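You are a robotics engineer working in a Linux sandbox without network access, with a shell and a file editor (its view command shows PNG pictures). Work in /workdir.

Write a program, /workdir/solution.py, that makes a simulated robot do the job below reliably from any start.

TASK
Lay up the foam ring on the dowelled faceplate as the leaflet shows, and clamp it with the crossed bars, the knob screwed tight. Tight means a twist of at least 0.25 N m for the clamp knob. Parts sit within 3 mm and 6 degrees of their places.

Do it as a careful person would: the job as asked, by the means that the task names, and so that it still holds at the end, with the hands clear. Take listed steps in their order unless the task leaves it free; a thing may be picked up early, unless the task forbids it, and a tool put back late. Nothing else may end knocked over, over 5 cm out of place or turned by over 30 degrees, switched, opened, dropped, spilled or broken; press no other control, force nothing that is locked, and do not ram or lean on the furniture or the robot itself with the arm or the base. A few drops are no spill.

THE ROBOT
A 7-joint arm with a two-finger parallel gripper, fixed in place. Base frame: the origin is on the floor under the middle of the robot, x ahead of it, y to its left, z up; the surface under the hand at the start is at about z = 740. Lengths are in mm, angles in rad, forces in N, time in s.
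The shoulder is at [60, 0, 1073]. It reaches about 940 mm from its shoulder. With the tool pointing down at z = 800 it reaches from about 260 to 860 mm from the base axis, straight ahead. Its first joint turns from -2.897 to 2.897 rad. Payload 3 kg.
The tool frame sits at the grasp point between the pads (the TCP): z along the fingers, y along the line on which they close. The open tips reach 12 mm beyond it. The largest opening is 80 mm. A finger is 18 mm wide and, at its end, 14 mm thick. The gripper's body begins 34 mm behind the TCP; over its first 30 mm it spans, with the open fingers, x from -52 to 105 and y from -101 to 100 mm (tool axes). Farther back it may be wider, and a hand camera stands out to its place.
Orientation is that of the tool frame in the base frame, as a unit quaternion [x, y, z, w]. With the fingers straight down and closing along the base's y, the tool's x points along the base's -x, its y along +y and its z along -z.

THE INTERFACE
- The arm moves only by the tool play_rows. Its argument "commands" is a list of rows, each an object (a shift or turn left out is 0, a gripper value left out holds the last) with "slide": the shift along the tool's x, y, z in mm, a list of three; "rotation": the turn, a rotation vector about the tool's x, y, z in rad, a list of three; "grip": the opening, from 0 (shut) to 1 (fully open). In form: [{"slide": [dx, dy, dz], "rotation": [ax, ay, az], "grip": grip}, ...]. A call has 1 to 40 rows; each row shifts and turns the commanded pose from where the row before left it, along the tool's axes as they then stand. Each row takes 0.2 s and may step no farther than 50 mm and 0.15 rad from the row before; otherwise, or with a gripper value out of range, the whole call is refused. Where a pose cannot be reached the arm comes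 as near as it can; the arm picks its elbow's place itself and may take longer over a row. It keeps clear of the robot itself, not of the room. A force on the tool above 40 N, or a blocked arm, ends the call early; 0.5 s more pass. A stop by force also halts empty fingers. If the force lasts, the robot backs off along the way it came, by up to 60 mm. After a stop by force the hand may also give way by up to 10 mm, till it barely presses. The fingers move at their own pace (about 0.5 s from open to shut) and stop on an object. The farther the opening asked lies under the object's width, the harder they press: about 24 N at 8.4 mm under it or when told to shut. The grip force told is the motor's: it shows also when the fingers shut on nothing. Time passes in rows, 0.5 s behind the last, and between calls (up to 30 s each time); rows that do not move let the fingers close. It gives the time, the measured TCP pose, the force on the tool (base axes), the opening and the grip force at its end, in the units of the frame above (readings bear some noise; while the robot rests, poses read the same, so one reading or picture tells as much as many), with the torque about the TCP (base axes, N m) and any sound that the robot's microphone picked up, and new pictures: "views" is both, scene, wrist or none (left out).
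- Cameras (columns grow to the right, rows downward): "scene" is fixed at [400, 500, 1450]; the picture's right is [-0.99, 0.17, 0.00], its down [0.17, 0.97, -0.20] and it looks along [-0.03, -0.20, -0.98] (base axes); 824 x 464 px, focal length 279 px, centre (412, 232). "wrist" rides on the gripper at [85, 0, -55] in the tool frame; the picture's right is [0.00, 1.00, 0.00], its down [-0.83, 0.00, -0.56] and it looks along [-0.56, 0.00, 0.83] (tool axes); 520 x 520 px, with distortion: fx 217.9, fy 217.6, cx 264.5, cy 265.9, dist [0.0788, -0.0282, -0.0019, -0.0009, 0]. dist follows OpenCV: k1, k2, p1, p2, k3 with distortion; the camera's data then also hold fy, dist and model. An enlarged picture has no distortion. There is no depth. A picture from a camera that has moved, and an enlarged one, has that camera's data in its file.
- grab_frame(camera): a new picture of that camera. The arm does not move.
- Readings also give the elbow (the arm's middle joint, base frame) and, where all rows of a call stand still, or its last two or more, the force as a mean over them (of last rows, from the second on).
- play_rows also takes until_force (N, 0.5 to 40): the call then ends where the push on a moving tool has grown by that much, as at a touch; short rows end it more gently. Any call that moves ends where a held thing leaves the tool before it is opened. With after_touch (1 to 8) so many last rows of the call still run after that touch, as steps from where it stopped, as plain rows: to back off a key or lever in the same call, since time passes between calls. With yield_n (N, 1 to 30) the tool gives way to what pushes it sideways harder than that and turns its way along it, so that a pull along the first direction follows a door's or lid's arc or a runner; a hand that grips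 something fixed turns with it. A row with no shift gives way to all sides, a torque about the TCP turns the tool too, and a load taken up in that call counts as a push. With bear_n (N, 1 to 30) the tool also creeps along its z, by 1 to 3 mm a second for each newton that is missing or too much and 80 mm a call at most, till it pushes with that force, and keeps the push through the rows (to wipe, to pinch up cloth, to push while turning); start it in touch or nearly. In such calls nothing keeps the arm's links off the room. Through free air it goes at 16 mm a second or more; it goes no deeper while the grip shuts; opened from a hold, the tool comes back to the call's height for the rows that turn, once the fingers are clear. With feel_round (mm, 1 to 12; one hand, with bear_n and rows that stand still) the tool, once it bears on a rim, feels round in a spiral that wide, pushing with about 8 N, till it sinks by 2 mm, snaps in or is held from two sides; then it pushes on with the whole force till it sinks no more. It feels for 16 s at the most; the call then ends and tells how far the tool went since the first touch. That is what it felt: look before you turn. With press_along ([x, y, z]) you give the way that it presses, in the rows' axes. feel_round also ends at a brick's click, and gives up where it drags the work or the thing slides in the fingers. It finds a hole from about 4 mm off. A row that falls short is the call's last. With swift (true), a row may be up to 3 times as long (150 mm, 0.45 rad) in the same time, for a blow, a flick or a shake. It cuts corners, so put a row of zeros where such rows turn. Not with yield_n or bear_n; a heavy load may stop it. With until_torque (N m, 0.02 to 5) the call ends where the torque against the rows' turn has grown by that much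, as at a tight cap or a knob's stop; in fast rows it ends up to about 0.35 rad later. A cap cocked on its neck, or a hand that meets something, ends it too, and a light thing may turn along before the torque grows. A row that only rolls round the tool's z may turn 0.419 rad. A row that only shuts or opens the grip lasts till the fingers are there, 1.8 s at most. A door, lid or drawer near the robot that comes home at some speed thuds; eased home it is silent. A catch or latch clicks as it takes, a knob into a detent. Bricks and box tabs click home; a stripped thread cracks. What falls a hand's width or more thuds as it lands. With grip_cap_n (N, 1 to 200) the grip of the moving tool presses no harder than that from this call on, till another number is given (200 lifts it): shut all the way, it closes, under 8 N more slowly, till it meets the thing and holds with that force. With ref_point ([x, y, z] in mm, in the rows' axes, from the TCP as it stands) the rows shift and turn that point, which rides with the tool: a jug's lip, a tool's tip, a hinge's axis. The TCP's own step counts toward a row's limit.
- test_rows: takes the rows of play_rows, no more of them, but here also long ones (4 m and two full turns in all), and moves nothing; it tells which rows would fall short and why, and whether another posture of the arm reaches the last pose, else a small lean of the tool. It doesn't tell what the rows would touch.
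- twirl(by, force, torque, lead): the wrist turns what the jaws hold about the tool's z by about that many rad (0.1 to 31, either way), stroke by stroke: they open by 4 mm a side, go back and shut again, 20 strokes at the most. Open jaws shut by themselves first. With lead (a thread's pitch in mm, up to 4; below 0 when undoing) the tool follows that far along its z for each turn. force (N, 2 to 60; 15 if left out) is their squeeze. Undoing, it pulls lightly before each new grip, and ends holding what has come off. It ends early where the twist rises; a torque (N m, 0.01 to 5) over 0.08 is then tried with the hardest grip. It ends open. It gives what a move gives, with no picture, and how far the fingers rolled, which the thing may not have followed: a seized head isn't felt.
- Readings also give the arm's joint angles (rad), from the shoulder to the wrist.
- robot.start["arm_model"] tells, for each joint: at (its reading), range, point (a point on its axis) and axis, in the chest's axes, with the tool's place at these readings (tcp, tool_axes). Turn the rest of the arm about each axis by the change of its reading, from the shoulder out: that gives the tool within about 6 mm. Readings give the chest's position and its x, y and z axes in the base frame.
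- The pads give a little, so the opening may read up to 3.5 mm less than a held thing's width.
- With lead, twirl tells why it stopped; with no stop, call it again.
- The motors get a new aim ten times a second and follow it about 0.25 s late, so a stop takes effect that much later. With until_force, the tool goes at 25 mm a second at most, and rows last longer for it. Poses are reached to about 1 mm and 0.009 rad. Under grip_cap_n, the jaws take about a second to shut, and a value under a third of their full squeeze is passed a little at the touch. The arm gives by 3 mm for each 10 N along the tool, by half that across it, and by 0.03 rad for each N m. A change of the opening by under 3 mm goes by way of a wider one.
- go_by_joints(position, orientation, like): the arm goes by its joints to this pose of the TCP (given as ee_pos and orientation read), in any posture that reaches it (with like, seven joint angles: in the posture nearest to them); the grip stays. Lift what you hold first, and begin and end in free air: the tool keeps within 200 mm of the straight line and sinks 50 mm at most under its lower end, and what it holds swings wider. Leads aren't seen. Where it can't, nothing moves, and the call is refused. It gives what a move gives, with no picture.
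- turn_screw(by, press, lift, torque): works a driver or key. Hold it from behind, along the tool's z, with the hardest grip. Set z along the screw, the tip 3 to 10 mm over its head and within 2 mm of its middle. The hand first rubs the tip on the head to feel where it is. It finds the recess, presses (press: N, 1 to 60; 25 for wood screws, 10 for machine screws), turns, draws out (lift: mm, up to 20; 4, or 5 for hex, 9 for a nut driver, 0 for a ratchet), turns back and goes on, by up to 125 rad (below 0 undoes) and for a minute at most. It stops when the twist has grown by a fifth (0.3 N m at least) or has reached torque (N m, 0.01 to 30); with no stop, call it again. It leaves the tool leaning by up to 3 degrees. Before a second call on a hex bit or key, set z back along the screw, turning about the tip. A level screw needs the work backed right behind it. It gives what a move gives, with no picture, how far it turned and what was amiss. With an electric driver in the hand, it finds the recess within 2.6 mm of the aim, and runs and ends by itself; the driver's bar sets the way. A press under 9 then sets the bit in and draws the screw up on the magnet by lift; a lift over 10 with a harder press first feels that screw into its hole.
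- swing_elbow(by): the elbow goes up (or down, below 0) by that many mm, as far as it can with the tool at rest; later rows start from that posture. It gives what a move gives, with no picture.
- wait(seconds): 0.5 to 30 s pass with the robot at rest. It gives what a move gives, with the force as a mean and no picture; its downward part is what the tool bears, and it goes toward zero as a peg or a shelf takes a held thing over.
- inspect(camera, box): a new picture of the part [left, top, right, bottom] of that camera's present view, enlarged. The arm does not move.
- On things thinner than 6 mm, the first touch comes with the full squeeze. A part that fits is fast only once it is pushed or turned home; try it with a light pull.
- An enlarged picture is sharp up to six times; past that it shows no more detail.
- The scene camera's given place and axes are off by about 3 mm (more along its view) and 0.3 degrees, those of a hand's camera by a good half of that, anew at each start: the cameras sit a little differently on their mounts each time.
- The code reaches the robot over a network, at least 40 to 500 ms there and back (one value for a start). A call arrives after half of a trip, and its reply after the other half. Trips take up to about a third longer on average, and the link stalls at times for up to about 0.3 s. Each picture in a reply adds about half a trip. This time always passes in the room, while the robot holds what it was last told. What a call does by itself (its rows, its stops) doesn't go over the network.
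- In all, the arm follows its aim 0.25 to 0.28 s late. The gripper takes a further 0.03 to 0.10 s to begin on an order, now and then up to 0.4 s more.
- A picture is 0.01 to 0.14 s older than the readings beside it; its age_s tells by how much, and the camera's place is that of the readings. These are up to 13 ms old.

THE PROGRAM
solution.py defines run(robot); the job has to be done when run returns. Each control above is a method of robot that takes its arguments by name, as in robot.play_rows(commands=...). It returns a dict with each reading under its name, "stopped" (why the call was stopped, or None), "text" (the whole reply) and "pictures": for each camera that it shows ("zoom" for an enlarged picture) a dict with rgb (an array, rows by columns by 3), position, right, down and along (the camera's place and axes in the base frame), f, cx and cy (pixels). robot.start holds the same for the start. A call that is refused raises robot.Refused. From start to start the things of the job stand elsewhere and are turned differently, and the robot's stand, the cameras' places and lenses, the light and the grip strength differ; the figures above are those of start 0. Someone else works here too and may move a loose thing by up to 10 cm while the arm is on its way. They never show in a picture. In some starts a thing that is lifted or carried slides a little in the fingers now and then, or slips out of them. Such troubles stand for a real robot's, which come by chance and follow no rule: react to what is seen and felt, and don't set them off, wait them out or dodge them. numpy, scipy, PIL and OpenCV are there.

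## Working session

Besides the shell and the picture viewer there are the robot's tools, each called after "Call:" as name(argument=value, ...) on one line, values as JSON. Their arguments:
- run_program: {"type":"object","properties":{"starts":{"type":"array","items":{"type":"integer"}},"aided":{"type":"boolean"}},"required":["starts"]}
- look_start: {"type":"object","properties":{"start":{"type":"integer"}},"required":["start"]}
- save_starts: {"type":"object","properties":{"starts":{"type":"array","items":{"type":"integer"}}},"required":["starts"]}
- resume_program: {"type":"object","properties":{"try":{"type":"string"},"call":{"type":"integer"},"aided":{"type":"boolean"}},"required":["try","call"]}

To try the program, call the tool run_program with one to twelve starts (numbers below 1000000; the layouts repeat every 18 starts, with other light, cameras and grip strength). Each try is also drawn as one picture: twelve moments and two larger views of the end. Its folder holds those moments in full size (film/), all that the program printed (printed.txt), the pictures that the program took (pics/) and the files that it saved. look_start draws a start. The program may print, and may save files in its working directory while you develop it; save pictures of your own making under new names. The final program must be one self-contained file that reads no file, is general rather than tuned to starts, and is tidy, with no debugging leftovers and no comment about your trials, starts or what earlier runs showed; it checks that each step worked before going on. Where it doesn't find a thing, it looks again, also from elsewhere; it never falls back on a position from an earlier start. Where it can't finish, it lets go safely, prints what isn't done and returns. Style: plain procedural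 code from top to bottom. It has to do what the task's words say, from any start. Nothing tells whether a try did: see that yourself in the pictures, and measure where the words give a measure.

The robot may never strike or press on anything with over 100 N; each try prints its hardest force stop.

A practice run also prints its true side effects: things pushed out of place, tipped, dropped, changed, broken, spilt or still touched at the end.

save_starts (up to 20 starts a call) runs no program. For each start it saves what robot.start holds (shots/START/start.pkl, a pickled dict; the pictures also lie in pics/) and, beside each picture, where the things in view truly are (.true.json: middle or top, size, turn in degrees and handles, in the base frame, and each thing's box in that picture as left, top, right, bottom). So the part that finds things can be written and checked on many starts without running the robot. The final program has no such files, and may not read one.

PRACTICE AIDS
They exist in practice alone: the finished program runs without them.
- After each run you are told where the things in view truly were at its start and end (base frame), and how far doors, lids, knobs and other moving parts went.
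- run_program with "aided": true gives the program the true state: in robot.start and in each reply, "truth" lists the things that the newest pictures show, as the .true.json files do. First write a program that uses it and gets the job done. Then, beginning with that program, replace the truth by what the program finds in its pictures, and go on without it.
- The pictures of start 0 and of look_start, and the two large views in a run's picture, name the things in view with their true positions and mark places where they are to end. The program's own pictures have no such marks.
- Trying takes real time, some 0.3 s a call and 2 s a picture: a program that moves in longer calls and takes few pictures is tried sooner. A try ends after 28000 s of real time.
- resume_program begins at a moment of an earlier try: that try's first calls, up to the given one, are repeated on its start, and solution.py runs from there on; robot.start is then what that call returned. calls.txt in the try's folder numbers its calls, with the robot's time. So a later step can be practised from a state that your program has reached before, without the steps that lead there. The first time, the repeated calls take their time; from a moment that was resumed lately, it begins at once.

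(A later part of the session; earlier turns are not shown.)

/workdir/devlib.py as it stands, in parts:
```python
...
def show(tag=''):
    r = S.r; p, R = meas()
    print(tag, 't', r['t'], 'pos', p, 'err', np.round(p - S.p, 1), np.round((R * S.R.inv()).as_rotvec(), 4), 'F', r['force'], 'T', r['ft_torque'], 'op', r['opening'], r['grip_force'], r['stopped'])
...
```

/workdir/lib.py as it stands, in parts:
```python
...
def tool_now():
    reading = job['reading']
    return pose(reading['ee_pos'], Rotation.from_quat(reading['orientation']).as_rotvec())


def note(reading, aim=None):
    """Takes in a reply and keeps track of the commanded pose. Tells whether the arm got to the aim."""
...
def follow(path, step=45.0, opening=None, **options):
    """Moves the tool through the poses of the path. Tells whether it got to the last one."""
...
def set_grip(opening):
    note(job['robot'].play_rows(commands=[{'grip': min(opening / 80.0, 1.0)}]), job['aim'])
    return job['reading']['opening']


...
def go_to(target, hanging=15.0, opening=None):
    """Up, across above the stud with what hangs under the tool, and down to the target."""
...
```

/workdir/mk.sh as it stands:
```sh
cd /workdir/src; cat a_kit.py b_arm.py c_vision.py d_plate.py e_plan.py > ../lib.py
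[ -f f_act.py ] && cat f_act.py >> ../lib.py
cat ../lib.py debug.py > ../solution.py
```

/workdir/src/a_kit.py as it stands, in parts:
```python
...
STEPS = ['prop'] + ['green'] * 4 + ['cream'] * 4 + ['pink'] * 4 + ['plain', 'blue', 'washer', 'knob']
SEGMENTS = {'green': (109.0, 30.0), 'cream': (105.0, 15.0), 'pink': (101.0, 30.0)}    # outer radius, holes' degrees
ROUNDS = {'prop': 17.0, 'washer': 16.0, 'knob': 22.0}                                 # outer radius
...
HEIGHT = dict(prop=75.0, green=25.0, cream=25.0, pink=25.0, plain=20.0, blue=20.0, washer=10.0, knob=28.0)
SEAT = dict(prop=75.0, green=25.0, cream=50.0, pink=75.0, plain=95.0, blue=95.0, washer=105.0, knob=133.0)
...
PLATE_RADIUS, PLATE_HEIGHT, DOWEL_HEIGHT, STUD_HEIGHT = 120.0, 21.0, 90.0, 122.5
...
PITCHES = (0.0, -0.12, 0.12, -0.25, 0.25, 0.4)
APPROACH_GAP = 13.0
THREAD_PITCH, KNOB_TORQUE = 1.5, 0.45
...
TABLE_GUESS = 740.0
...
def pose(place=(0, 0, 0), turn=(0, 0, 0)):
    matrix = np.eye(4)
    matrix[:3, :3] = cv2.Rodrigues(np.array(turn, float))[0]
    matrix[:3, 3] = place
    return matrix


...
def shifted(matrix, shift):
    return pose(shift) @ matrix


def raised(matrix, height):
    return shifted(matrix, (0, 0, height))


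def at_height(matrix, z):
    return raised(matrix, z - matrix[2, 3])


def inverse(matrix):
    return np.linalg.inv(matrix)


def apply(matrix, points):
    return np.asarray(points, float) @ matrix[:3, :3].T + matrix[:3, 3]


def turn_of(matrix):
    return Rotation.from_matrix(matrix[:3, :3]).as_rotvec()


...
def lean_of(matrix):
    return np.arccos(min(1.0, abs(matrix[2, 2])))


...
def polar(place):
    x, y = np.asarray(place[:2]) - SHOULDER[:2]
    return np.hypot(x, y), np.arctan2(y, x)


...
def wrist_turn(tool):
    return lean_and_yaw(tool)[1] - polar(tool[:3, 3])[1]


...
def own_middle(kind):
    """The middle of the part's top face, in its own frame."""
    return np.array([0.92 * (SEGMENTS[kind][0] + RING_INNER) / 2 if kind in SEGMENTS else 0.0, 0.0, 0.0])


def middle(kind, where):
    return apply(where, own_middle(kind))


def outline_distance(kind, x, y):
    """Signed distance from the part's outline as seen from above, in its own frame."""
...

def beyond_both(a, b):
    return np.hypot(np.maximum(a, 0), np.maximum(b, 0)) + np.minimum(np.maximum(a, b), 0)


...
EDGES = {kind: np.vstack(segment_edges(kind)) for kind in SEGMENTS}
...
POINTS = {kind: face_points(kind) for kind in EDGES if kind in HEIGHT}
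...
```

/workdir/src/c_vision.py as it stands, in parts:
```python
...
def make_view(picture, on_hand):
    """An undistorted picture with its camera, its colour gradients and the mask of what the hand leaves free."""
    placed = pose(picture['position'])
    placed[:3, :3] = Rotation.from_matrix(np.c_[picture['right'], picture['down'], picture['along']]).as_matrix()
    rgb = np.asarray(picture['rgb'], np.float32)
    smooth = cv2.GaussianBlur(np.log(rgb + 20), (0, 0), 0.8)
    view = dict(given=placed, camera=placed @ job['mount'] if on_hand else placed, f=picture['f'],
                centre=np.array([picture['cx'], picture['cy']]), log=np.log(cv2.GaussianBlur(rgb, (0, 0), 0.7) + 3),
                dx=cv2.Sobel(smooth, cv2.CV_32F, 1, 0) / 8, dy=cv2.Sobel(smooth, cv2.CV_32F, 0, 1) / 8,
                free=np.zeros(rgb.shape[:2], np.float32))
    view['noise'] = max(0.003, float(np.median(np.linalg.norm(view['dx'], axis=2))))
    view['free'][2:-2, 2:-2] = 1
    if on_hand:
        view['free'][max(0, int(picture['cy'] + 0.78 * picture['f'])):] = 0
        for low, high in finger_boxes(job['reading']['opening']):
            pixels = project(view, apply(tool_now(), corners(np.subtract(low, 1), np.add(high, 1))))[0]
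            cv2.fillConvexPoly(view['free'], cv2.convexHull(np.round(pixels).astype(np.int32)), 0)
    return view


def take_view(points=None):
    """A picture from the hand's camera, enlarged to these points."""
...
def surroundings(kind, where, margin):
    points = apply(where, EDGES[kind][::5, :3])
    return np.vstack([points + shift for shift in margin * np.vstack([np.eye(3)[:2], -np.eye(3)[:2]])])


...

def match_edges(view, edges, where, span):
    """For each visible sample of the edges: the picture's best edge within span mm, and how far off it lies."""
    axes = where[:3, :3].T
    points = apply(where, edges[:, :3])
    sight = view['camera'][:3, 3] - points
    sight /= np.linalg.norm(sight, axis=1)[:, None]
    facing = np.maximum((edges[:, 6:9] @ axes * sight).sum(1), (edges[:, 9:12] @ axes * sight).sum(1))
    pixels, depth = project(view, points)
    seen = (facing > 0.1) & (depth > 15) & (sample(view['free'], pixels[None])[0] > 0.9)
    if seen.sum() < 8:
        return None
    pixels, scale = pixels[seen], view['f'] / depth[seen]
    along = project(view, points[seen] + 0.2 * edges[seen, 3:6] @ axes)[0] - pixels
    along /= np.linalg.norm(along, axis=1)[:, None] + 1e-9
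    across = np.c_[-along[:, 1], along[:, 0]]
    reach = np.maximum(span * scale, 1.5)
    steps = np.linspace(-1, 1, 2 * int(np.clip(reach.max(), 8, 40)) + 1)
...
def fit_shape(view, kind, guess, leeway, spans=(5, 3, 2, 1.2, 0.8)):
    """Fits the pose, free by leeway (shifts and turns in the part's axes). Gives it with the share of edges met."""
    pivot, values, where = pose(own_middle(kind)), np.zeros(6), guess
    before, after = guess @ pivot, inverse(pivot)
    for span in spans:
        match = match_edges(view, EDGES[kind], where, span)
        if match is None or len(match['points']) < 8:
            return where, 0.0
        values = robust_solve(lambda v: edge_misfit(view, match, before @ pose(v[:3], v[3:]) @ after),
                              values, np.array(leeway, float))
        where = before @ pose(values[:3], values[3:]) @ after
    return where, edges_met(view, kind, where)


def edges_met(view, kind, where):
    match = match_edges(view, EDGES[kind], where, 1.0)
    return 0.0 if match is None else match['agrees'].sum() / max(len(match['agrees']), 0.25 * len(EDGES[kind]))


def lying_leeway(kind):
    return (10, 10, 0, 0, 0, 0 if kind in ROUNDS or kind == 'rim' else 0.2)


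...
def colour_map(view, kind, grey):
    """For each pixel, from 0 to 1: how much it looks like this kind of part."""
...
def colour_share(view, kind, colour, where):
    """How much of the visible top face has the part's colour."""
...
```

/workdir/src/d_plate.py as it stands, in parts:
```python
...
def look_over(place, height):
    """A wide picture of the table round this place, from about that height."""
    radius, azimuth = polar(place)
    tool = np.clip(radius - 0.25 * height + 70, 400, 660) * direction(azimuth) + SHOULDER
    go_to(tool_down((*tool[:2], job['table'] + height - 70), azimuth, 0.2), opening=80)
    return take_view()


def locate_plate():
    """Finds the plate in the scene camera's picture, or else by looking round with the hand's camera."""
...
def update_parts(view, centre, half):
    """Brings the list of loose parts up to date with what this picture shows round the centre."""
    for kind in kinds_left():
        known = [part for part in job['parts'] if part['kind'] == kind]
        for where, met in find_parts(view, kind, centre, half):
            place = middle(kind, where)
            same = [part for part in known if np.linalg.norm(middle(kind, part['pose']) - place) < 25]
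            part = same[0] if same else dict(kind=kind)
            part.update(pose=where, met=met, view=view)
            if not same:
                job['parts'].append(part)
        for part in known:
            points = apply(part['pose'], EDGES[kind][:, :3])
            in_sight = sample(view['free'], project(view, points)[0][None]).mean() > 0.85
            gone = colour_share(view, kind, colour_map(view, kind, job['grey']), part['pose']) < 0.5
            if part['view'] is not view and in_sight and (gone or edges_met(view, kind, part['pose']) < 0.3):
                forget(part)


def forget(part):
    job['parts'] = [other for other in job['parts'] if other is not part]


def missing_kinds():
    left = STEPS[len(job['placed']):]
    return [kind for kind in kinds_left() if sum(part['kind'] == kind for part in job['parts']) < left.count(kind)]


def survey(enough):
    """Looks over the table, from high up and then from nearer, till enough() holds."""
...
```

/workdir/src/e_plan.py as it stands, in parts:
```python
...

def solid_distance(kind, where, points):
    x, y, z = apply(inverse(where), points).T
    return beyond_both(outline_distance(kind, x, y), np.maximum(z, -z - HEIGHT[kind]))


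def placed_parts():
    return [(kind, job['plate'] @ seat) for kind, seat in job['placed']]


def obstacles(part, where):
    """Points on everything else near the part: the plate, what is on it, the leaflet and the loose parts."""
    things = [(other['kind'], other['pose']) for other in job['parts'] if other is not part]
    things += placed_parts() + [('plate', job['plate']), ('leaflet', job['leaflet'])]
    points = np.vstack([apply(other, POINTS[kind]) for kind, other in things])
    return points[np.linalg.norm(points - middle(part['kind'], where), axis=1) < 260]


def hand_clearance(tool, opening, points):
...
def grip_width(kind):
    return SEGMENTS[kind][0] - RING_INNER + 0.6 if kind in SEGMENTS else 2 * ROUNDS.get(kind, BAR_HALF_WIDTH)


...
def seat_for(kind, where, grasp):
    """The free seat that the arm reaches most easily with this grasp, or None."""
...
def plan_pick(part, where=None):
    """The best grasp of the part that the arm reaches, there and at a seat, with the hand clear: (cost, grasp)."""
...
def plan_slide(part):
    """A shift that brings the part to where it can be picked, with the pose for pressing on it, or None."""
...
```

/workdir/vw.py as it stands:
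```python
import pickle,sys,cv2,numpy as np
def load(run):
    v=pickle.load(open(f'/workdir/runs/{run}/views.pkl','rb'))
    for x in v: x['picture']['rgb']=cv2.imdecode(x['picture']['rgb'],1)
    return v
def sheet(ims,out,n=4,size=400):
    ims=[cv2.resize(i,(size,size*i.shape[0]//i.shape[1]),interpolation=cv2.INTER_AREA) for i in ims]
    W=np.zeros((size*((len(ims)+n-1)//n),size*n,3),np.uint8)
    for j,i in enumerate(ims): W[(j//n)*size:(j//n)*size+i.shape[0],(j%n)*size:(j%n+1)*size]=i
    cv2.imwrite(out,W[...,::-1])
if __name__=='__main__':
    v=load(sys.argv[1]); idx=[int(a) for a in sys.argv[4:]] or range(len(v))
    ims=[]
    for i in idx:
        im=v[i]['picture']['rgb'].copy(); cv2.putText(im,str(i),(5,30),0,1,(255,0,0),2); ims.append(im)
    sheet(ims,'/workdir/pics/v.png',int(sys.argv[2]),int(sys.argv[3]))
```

```bash
cd /workdir; python3 - <<'E'
s=open('src/e_plan.py').read()
a=s.index('def solid_distance'); b=s.index('def obstacles')
s=s[:a]+s[b:]
open('src/e_plan.py','w').write(s)
s=open('src/a_kit.py').read()
s=s.replace('''def beyond_both''','''def solid_distance(kind, where, points):
    x, y, z = apply(inverse(where), points).T
    return beyond_both(outline_distance(kind, x, y), np.maximum(z, -z - HEIGHT[kind]))


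def placed_parts():
    return [(kind, job['plate'] @ seat) for kind, seat in job['placed']]


def beyond_both''')
open('src/a_kit.py','w').write(s)
s=open('src/c_vision.py').read()
s=s.replace("free=np.zeros(rgb.shape[:2], np.float32))","free=np.zeros(rgb.shape[:2], np.float32), solids=placed_parts())")
s=s.replace('''def match_edges''','''def open_edges(view, kind, where):
    """The shape's edge samples that none of the picture's solids hides."""
    points = apply(where, EDGES[kind][:, :3])
    sight = view['camera'][:3, 3] - points
    rays = points + sight / np.linalg.norm(sight, axis=1)[:, None] * np.arange(3.0, 130, 4)[:, None, None]
    hidden = np.zeros(len(points), bool)
    for other, place in view['solids']:
        hidden |= (solid_distance(other, place, rays) < 0.5).any(1)
    return EDGES[kind][~hidden]


def match_edges''')
s=s.replace('''    before, after = guess @ pivot, inverse(pivot)
''','''    before, after, edges = guess @ pivot, inverse(pivot), open_edges(view, kind, guess)
''').replace("match = match_edges(view, EDGES[kind], where, span)","match = match_edges(view, edges, where, span)")
s=s.replace("match = match_edges(view, EDGES[kind], where, 1.0)","match = match_edges(view, open_edges(view, kind, where), where, 1.0)")
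s=s.replace("    seen = (facing > 0.1)","    seen = (facing > 0.1)").replace('''    axes = where[:3, :3].T
    points = apply(where, edges[:, :3])
''','''    if len(edges) < 8:
        return None
    axes = where[:3, :3].T
    points = apply(where, edges[:, :3])
''')
open('src/c_vision.py','w').write(s)
s=open('src/d_plate.py').read()
s=s.replace("dict(kind=kind)","dict(kind=kind, failures=0)")
open('src/d_plate.py','w').write(s)
E
cat > src/f_act.py <<'E'
# ---------------------------------------------------------------- picking up

def steer(target, step=45.0, **options):
    """Moves to the target, making up for how far the tool now stands from its aim."""
    return follow([target @ inverse(tool_now()) @ job['aim']], step, **options)


def apart(kind, a, b):
    """The farthest that a point of the part lies apart in these two poses."""
    points = np.zeros((1, 3)) if kind in ROUNDS else EDGES[kind][::7, :3]
    return np.linalg.norm(apply(a, points) - apply(b, points), axis=1).max()


def look_closely(part):
    """Measures the part from where the hand is. If it is no longer there, looks round for it."""
    kind = part['kind']
    view = take_view(surroundings(kind, part['pose'], 25))
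    where, met = fit_shape(view, kind, part['pose'], lying_leeway(kind))
    if met > 0.55 and colour_share(view, kind, colour_map(view, kind, job['grey']), where) > 0.5:
        part['pose'] = where
        return True
    forget(part)
    search_near(middle(kind, where))
    return False


def search_near(place):
    update_parts(look_over(place, 330), place, 280)


def slide(part, shift, tool):
    """Draws the part along the table under the light touch of the shut fingers."""
    before = part['pose']
    if not go_to(raised(tool, HOVER), opening=0):
        part['failures'] += 1
        return
    if not look_closely(part) or apart(part['kind'], before, part['pose']) > 5:
        return
    if steer(raised(tool, 5), 4.0, until_force=4) and not steer(raised(tool, -5), 1.0, until_force=3):
        pressed = raised(job['aim'], -1.0)
        follow([pressed, shifted(pressed, shift)], 8.0)
    follow([raised(tool_now(), HOVER)])
    part['pose'] = shifted(part['pose'], (tool_now()[:3, 3] - tool[:3, 3]) * (1, 1, 0))
    search_near(middle(part['kind'], part['pose']))


def is_holding(kind):
    return abs(job['reading']['opening'] - grip_width(kind)) < 4.5


def pick(part, grasp):
    """Takes up the part. Gives its pose in the tool's frame, or None."""
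    kind, opening = part['kind'], grip_width(part['kind']) + APPROACH_GAP
    before = part['pose']
    if not go_to(raised(before @ grasp, HOVER), opening=opening):
        part['failures'] += 1
        return None
    if not look_closely(part) or apart(kind, before, part['pose']) > 3:
        return None
    tool = part['pose'] @ grasp
    if steer(raised(tool, 22), 5.0, until_force=6) and steer(tool, 3.0, until_force=6):
        set_grip(0)
        if is_holding(kind):
            forget(part)
            return inverse(tool_now()) @ part['pose']
        set_grip(opening)
    part['failures'] += 0.5
    follow([raised(tool_now(), HOVER)])
    search_near(middle(kind, part['pose']))
    return None


# ---------------------------------------------------------------- laying on

def entry_height(kind):
    """How far above its seat the part is when its hole meets the pin's tip."""
    depth = HEIGHT[kind] / 2 if kind == 'blue' else HEIGHT[kind]
    return (DOWEL_HEIGHT if kind in SEGMENTS else STUD_HEIGHT) + depth - SEAT[kind]


def release_height(kind, tool):
    """How far above its seat the part must be let go, since the hand cannot pass the stud."""
    points = np.vstack([apply(where, POINTS[other]) for other, where in placed_parts() + [('plate', job['plate'])]])
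    for height in np.arange(0.5, entry_height(kind)):
        if hand_clearance(raised(tool, height), grip_width(kind) + RELEASE_GAP, points) > 2:
            return height
    return entry_height(kind)


def measure_held(kind, held):
    """How the part sits in the fingers, from a picture that also checks the plate's place."""
    view = take_view()
    view['solids'] = []
    where, met = fit_shape(view, kind, tool_now() @ held, (2, 2, 1, 0.02, 0.02, 0.03), (3, 2, 1.2, 0.8, 0.6))
    view['solids'] = placed_parts() + [(kind, where)]
    fit_shape(view, 'plate', job['plate'], (3, 3, 0, 0, 0, 0.03), (2, 1.2, 0.8))
    return inverse(tool_now()) @ where if met > 0.5 else None


def tool_at_seat(kind, seat, held):
    return job['plate'] @ seat @ inverse(held)


def lower_onto_pins(kind, tool):
    """Lowers the held part over its pins, by steps that each correct the last. Tells whether it went on."""
    entry = entry_height(kind)
    for height in (12, 7, 4, 2):
        if not steer(raised(tool, entry + height), 4.0, until_force=5):
            return False
    if kind == 'knob':
        steer(raised(tool, entry - 10), 1.0, until_force=3)
        return True
    if not steer(raised(tool, entry - 4), 1.0, until_force=3):
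        return False
    end = raised(tool, release_height(kind, tool))
    steer(raised(tool, entry - 7), 1.5, until_force=5)
    follow([raised(job['aim'], end[2, 3] - tool_now()[2, 3])], 2.0, until_force=5)
    return tool_now()[2, 3] < end[2, 3] + 3


def screw_tight():
    for _ in range(10):
        reply = job['robot'].twirl(by=25, force=15, torque=KNOB_TORQUE, lead=THREAD_PITCH)
        note(reply)
        if reply['stopped']:
            break


def lay_on(kind, held, seat):
    for _ in range(4):
        above = raised(tool_at_seat(kind, seat, held), entry_height(kind) + (16 if kind in SEGMENTS else 26))
        go_to(above, hanging=HEIGHT[kind])
        if not is_holding(kind):
            return False
        held = measure_held(kind, held)
        if held is None:
            return False
        if lower_onto_pins(kind, tool_at_seat(kind, seat, held)):
            if kind == 'knob':
                screw_tight()
            set_grip(grip_width(kind) + RELEASE_GAP)
            follow([raised(job['aim'], 20)], 10.0)
            follow([raised(job['aim'], 45)], opening=80)
            view = take_view()
            fit_shape(view, kind, job['plate'] @ seat, (1, 1, 3, 0.02, 0.02, 0.02), (2, 1.2, 0.8))
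            job['placed'].append((kind, seat))
            view['solids'] = placed_parts()
            fit_shape(view, 'plate', job['plate'], (3, 3, 0, 0, 0, 0.03), (2, 1.2, 0.8))
            return True
        follow([at_height(job['aim'], above[2, 3])], 10.0)
    return False


def do_step(kind):
    for _ in range(12):
        if kind in missing_kinds():
            survey(lambda: kind not in missing_kinds())
        parts = [part for part in job['parts'] if part['kind'] == kind]
        if not parts:
            return False
        plans = [(*plan_pick(part), part) for part in parts]
        plans = [plan for plan in plans if plan[1] is not None]
        if not plans:
            plan = plan_slide(parts[0])
            if plan is None:
                return False
            slide(parts[0], *plan)
            continue
        _, grasp, part = max(plans, key=lambda plan: plan[0])
        held = pick(part, grasp)
        if held is not None:
            return lay_on(kind, held, seat_for(kind, part['pose'], grasp))
    return False


def run(robot):
    job.update(robot=robot, table=TABLE_GUESS, mount=np.eye(4), leaflet=None, parts=[], placed=[])
    note(robot.start)
    locate_plate()
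    survey(lambda: job['leaflet'] is not None and not missing_kinds())
    points = [apply(part['pose'], POINTS[part['kind']]) for part in job['parts']] + [apply(job['plate'], POINTS['plate'])]
    job['stretch'] = cv2.convexHull(np.vstack(points)[:, :2].astype(np.float32))
    for kind in STEPS:
        if not do_step(kind):
            print('Not done:', ', '.join(STEPS[len(job['placed']):]))
            return
E
sed -i 's/^APPROACH_GAP = 13.0/APPROACH_GAP, RELEASE_GAP, HOVER = 13.0, 8.0, 42.0/' src/a_kit.py
cat > src/debug.py <<'E'


# ---- development hooks
import pickle as _pickle, time as _time, sys as _sys, copy as _copy
np.set_printoptions(precision=2, suppress=True, linewidth=200)
_views, _log, _calls = [], [], [0]
def _say(*a):
    _log.append('%4d %6.1f ' % (_calls[0], job['reading']['t']) + ' '.join(str(x) for x in a))
def _state():
    s = {k: job[k] for k in job if k not in ('robot', 'reading', 'parts')}
    s['parts'] = [{k: p[k] for k in p if k != 'view'} for p in job['parts']]
    return _copy.deepcopy(s)
_make_view = make_view
def make_view(picture, on_hand):
    view = _make_view(picture, on_hand)
    view['n'] = len(_views)
    _views.append(dict(picture=dict(picture), on_hand=on_hand, reading={k: job['reading'][k] for k in ('t', 'ee_pos', 'orientation', 'opening')},
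                       job=_state(), call=_calls[0], fits=[], by=_sys._getframe(2).f_code.co_name))
    _views[-1]['picture']['rgb'] = cv2.imencode('.png', picture['rgb'])[1]
    _say('VIEW', view['n'], _views[-1]['by'])
    return view
_fit_shape = fit_shape
def fit_shape(view, kind, guess, *a, **k):
    where, met = _fit_shape(view, kind, guess, *a, **k)
    by = _sys._getframe(1).f_code.co_name
    if by not in ('find_parts', 'fit_plate', '<listcomp>', '<genexpr>'):
        _views[view['n']]['fits'].append((kind, guess, where, met))
        d = inverse(guess @ pose(own_middle(kind))) @ where @ pose(own_middle(kind))
        _say('  fit', by, kind, 'met %.2f' % met, d[:3, 3], np.degrees(turn_of(d)), 'at', middle(kind, where))
    return where, met
def _wrap(name, show):
    f = globals()[name]
    def g(*a, **k):
        r = f(*a, **k)
        t = show(r, *a, **k)
        if t is not None:
            _say(name, t)
        return r
    globals()[name] = g
def _err(target):
    t = tool_now()
    return 'z %.1f err %s rot %s F %s' % (t[2, 3], t[:3, 3] - target[:3, 3], 1000 * turn_of(t @ inverse(target)), job['reading']['force'])
_wrap('steer', lambda r, target, *a, **k: '%s %s' % (r, _err(target)))
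_wrap('follow', lambda r, path, *a, **k: None if r else 'SHORT %s | %s' % (_err(path[-1]), str(job['reading']['stopped'] or job['reading']['text'][:200])))
_wrap('set_grip', lambda r, o: '%.1f -> %.1f' % (o, r))
_wrap('pick', lambda r, part, grasp: '%s %s lean %.2f turn %.2f r %.0f' % (part['kind'], r is not None, lean_of(grasp), wrist_turn(part['pose'] @ grasp), polar((part['pose'] @ grasp)[:3, 3])[0]))
_wrap('slide', lambda r, part, shift, tool: '%s %s lean %.2f' % (part['kind'], shift, lean_of(tool)))
_wrap('do_step', lambda r, kind: '%s %s ==========' % (kind, r))
_wrap('update_parts', lambda r, *a: 'missing %s n %d' % (missing_kinds(), len(job['parts'])))
class _Robot:
    def __init__(self, robot):
        self._r, self.start, self.Refused = robot, robot.start, robot.Refused
    def __getattr__(self, name):
        def call(**k):
            r = getattr(self._r, name)(**k)
            _calls[0] += 1
            if name == 'twirl':
                _say(name, k, {x: r[x] for x in r if x in ('ee_pos', 'force', 'ft_torque', 'opening', 'stopped', 'heard', 'strokes', 'fingers rolled')}, repr(r['text'][:600]))
            elif r.get('heard'):
                _say('HEARD', r['heard'])
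            return r
        return call
_run = run
def run(robot):
    t0 = _time.process_time()
    try:
        _run(_Robot(robot))
    finally:
        _pickle.dump(_views, open('views.pkl', 'wb'))
        _pickle.dump(_state(), open('state.pkl', 'wb'))
        open('log.txt', 'w').write('\n'.join(_log) + '\n')
        print('cpu', round(_time.process_time() - t0), 'views', len(_views), 'placed', len(job['placed']))
E
sh mk.sh; python3 -c "import solution"
```

```text
(no output)
```

Call:
run_program(starts=[14])

```text
start 14: the program ran to its end; ended at 525 s after 379 calls; force stops 0; side effects: blank high is still touched; picture: runs/011_start14/film.png
truly, at the start (base frame, mm): green foam segment middle [332.0, 441.0, 752.0], turned 8.0 degrees; green foam segment middle [635.0, 586.0, 752.0], turned 14.0 degrees; green foam segment middle [372.0, -192.0, 752.0], turned 172.0 degrees; green foam segment middle [523.0, 77.0, 752.0], turned -179.0 degrees; cream foam segment middle [349.0, 541.0, 752.0], turned 2.0 degrees; cream foam segment middle [442.0, 790.0, 752.0], turned 11.0 degrees; cream foam segment middle [346.0, 71.0, 752.0], turned -167.0 degrees; cream foam segment middle [535.0, -10.0, 752.0], turned 179.0 degrees; pink foam segment middle [346.0, 625.0, 752.0], turned 4.0 degrees; pink foam segment middle [545.0, 476.0, 752.0], turned -9.0 degrees; pink foam segment middle [357.0, -31.0, 752.0], turned -172.0 degrees; pink foam segment middle [598.0, -104.0, 752.0], turned 169.0 degrees; centre prop middle [674.0, 1.0, 777.0], turned 117.0 degrees; plain clamp bar middle [474.0, 694.0, 750.0], turned -1.0 degrees; blue clamp bar middle [598.0, -241.0, 750.0], turned -148.0 degrees; thick washer middle [602.0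, 201.0, 745.0], turned -126.0 degrees
truly, at the end (base frame, mm): green foam segment middle [366.0, 206.0, 774.0], turned 135.0 degrees; green foam segment middle [365.0, 314.0, 774.0], turned 45.0 degrees; green foam segment middle [475.0, 314.0, 774.0], turned -45.0 degrees; cream foam segment middle [420.0, 335.0, 799.0], turned 0.0 degrees; cream foam segment middle [419.0, 185.0, 799.0], turned 180.0 degrees; cream foam segment middle [494.0, 260.0, 799.0], turned -90.0 degrees; cream foam segment middle [345.0, 259.0, 799.0], turned 89.0 degrees; pink foam segment middle [368.0, 209.0, 824.0], turned 135.0 degrees; pink foam segment middle [369.0, 312.0, 824.0], turned 45.0 degrees; pink foam segment middle [471.0, 208.0, 824.0], turned -134.0 degrees; pink foam segment middle [472.0, 312.0, 824.0], turned -45.0 degrees; centre prop middle [420.0, 259.0, 799.0], turned -153.0 degrees; plain clamp bar middle [421.0, 259.0, 847.0], turned -90.0 degrees; blue clamp bar middle [419.0, 259.0, 911.0], turned -180.0 degrees; thick washer middle [602.0, 201.0, 745.0], turned -126.0 degrees; clamp knob middle [589.0, 355.0, 754.0], turned -175.0 degrees
Not done: blue, washer, knob
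cpu 22 views 64 placed 14
```

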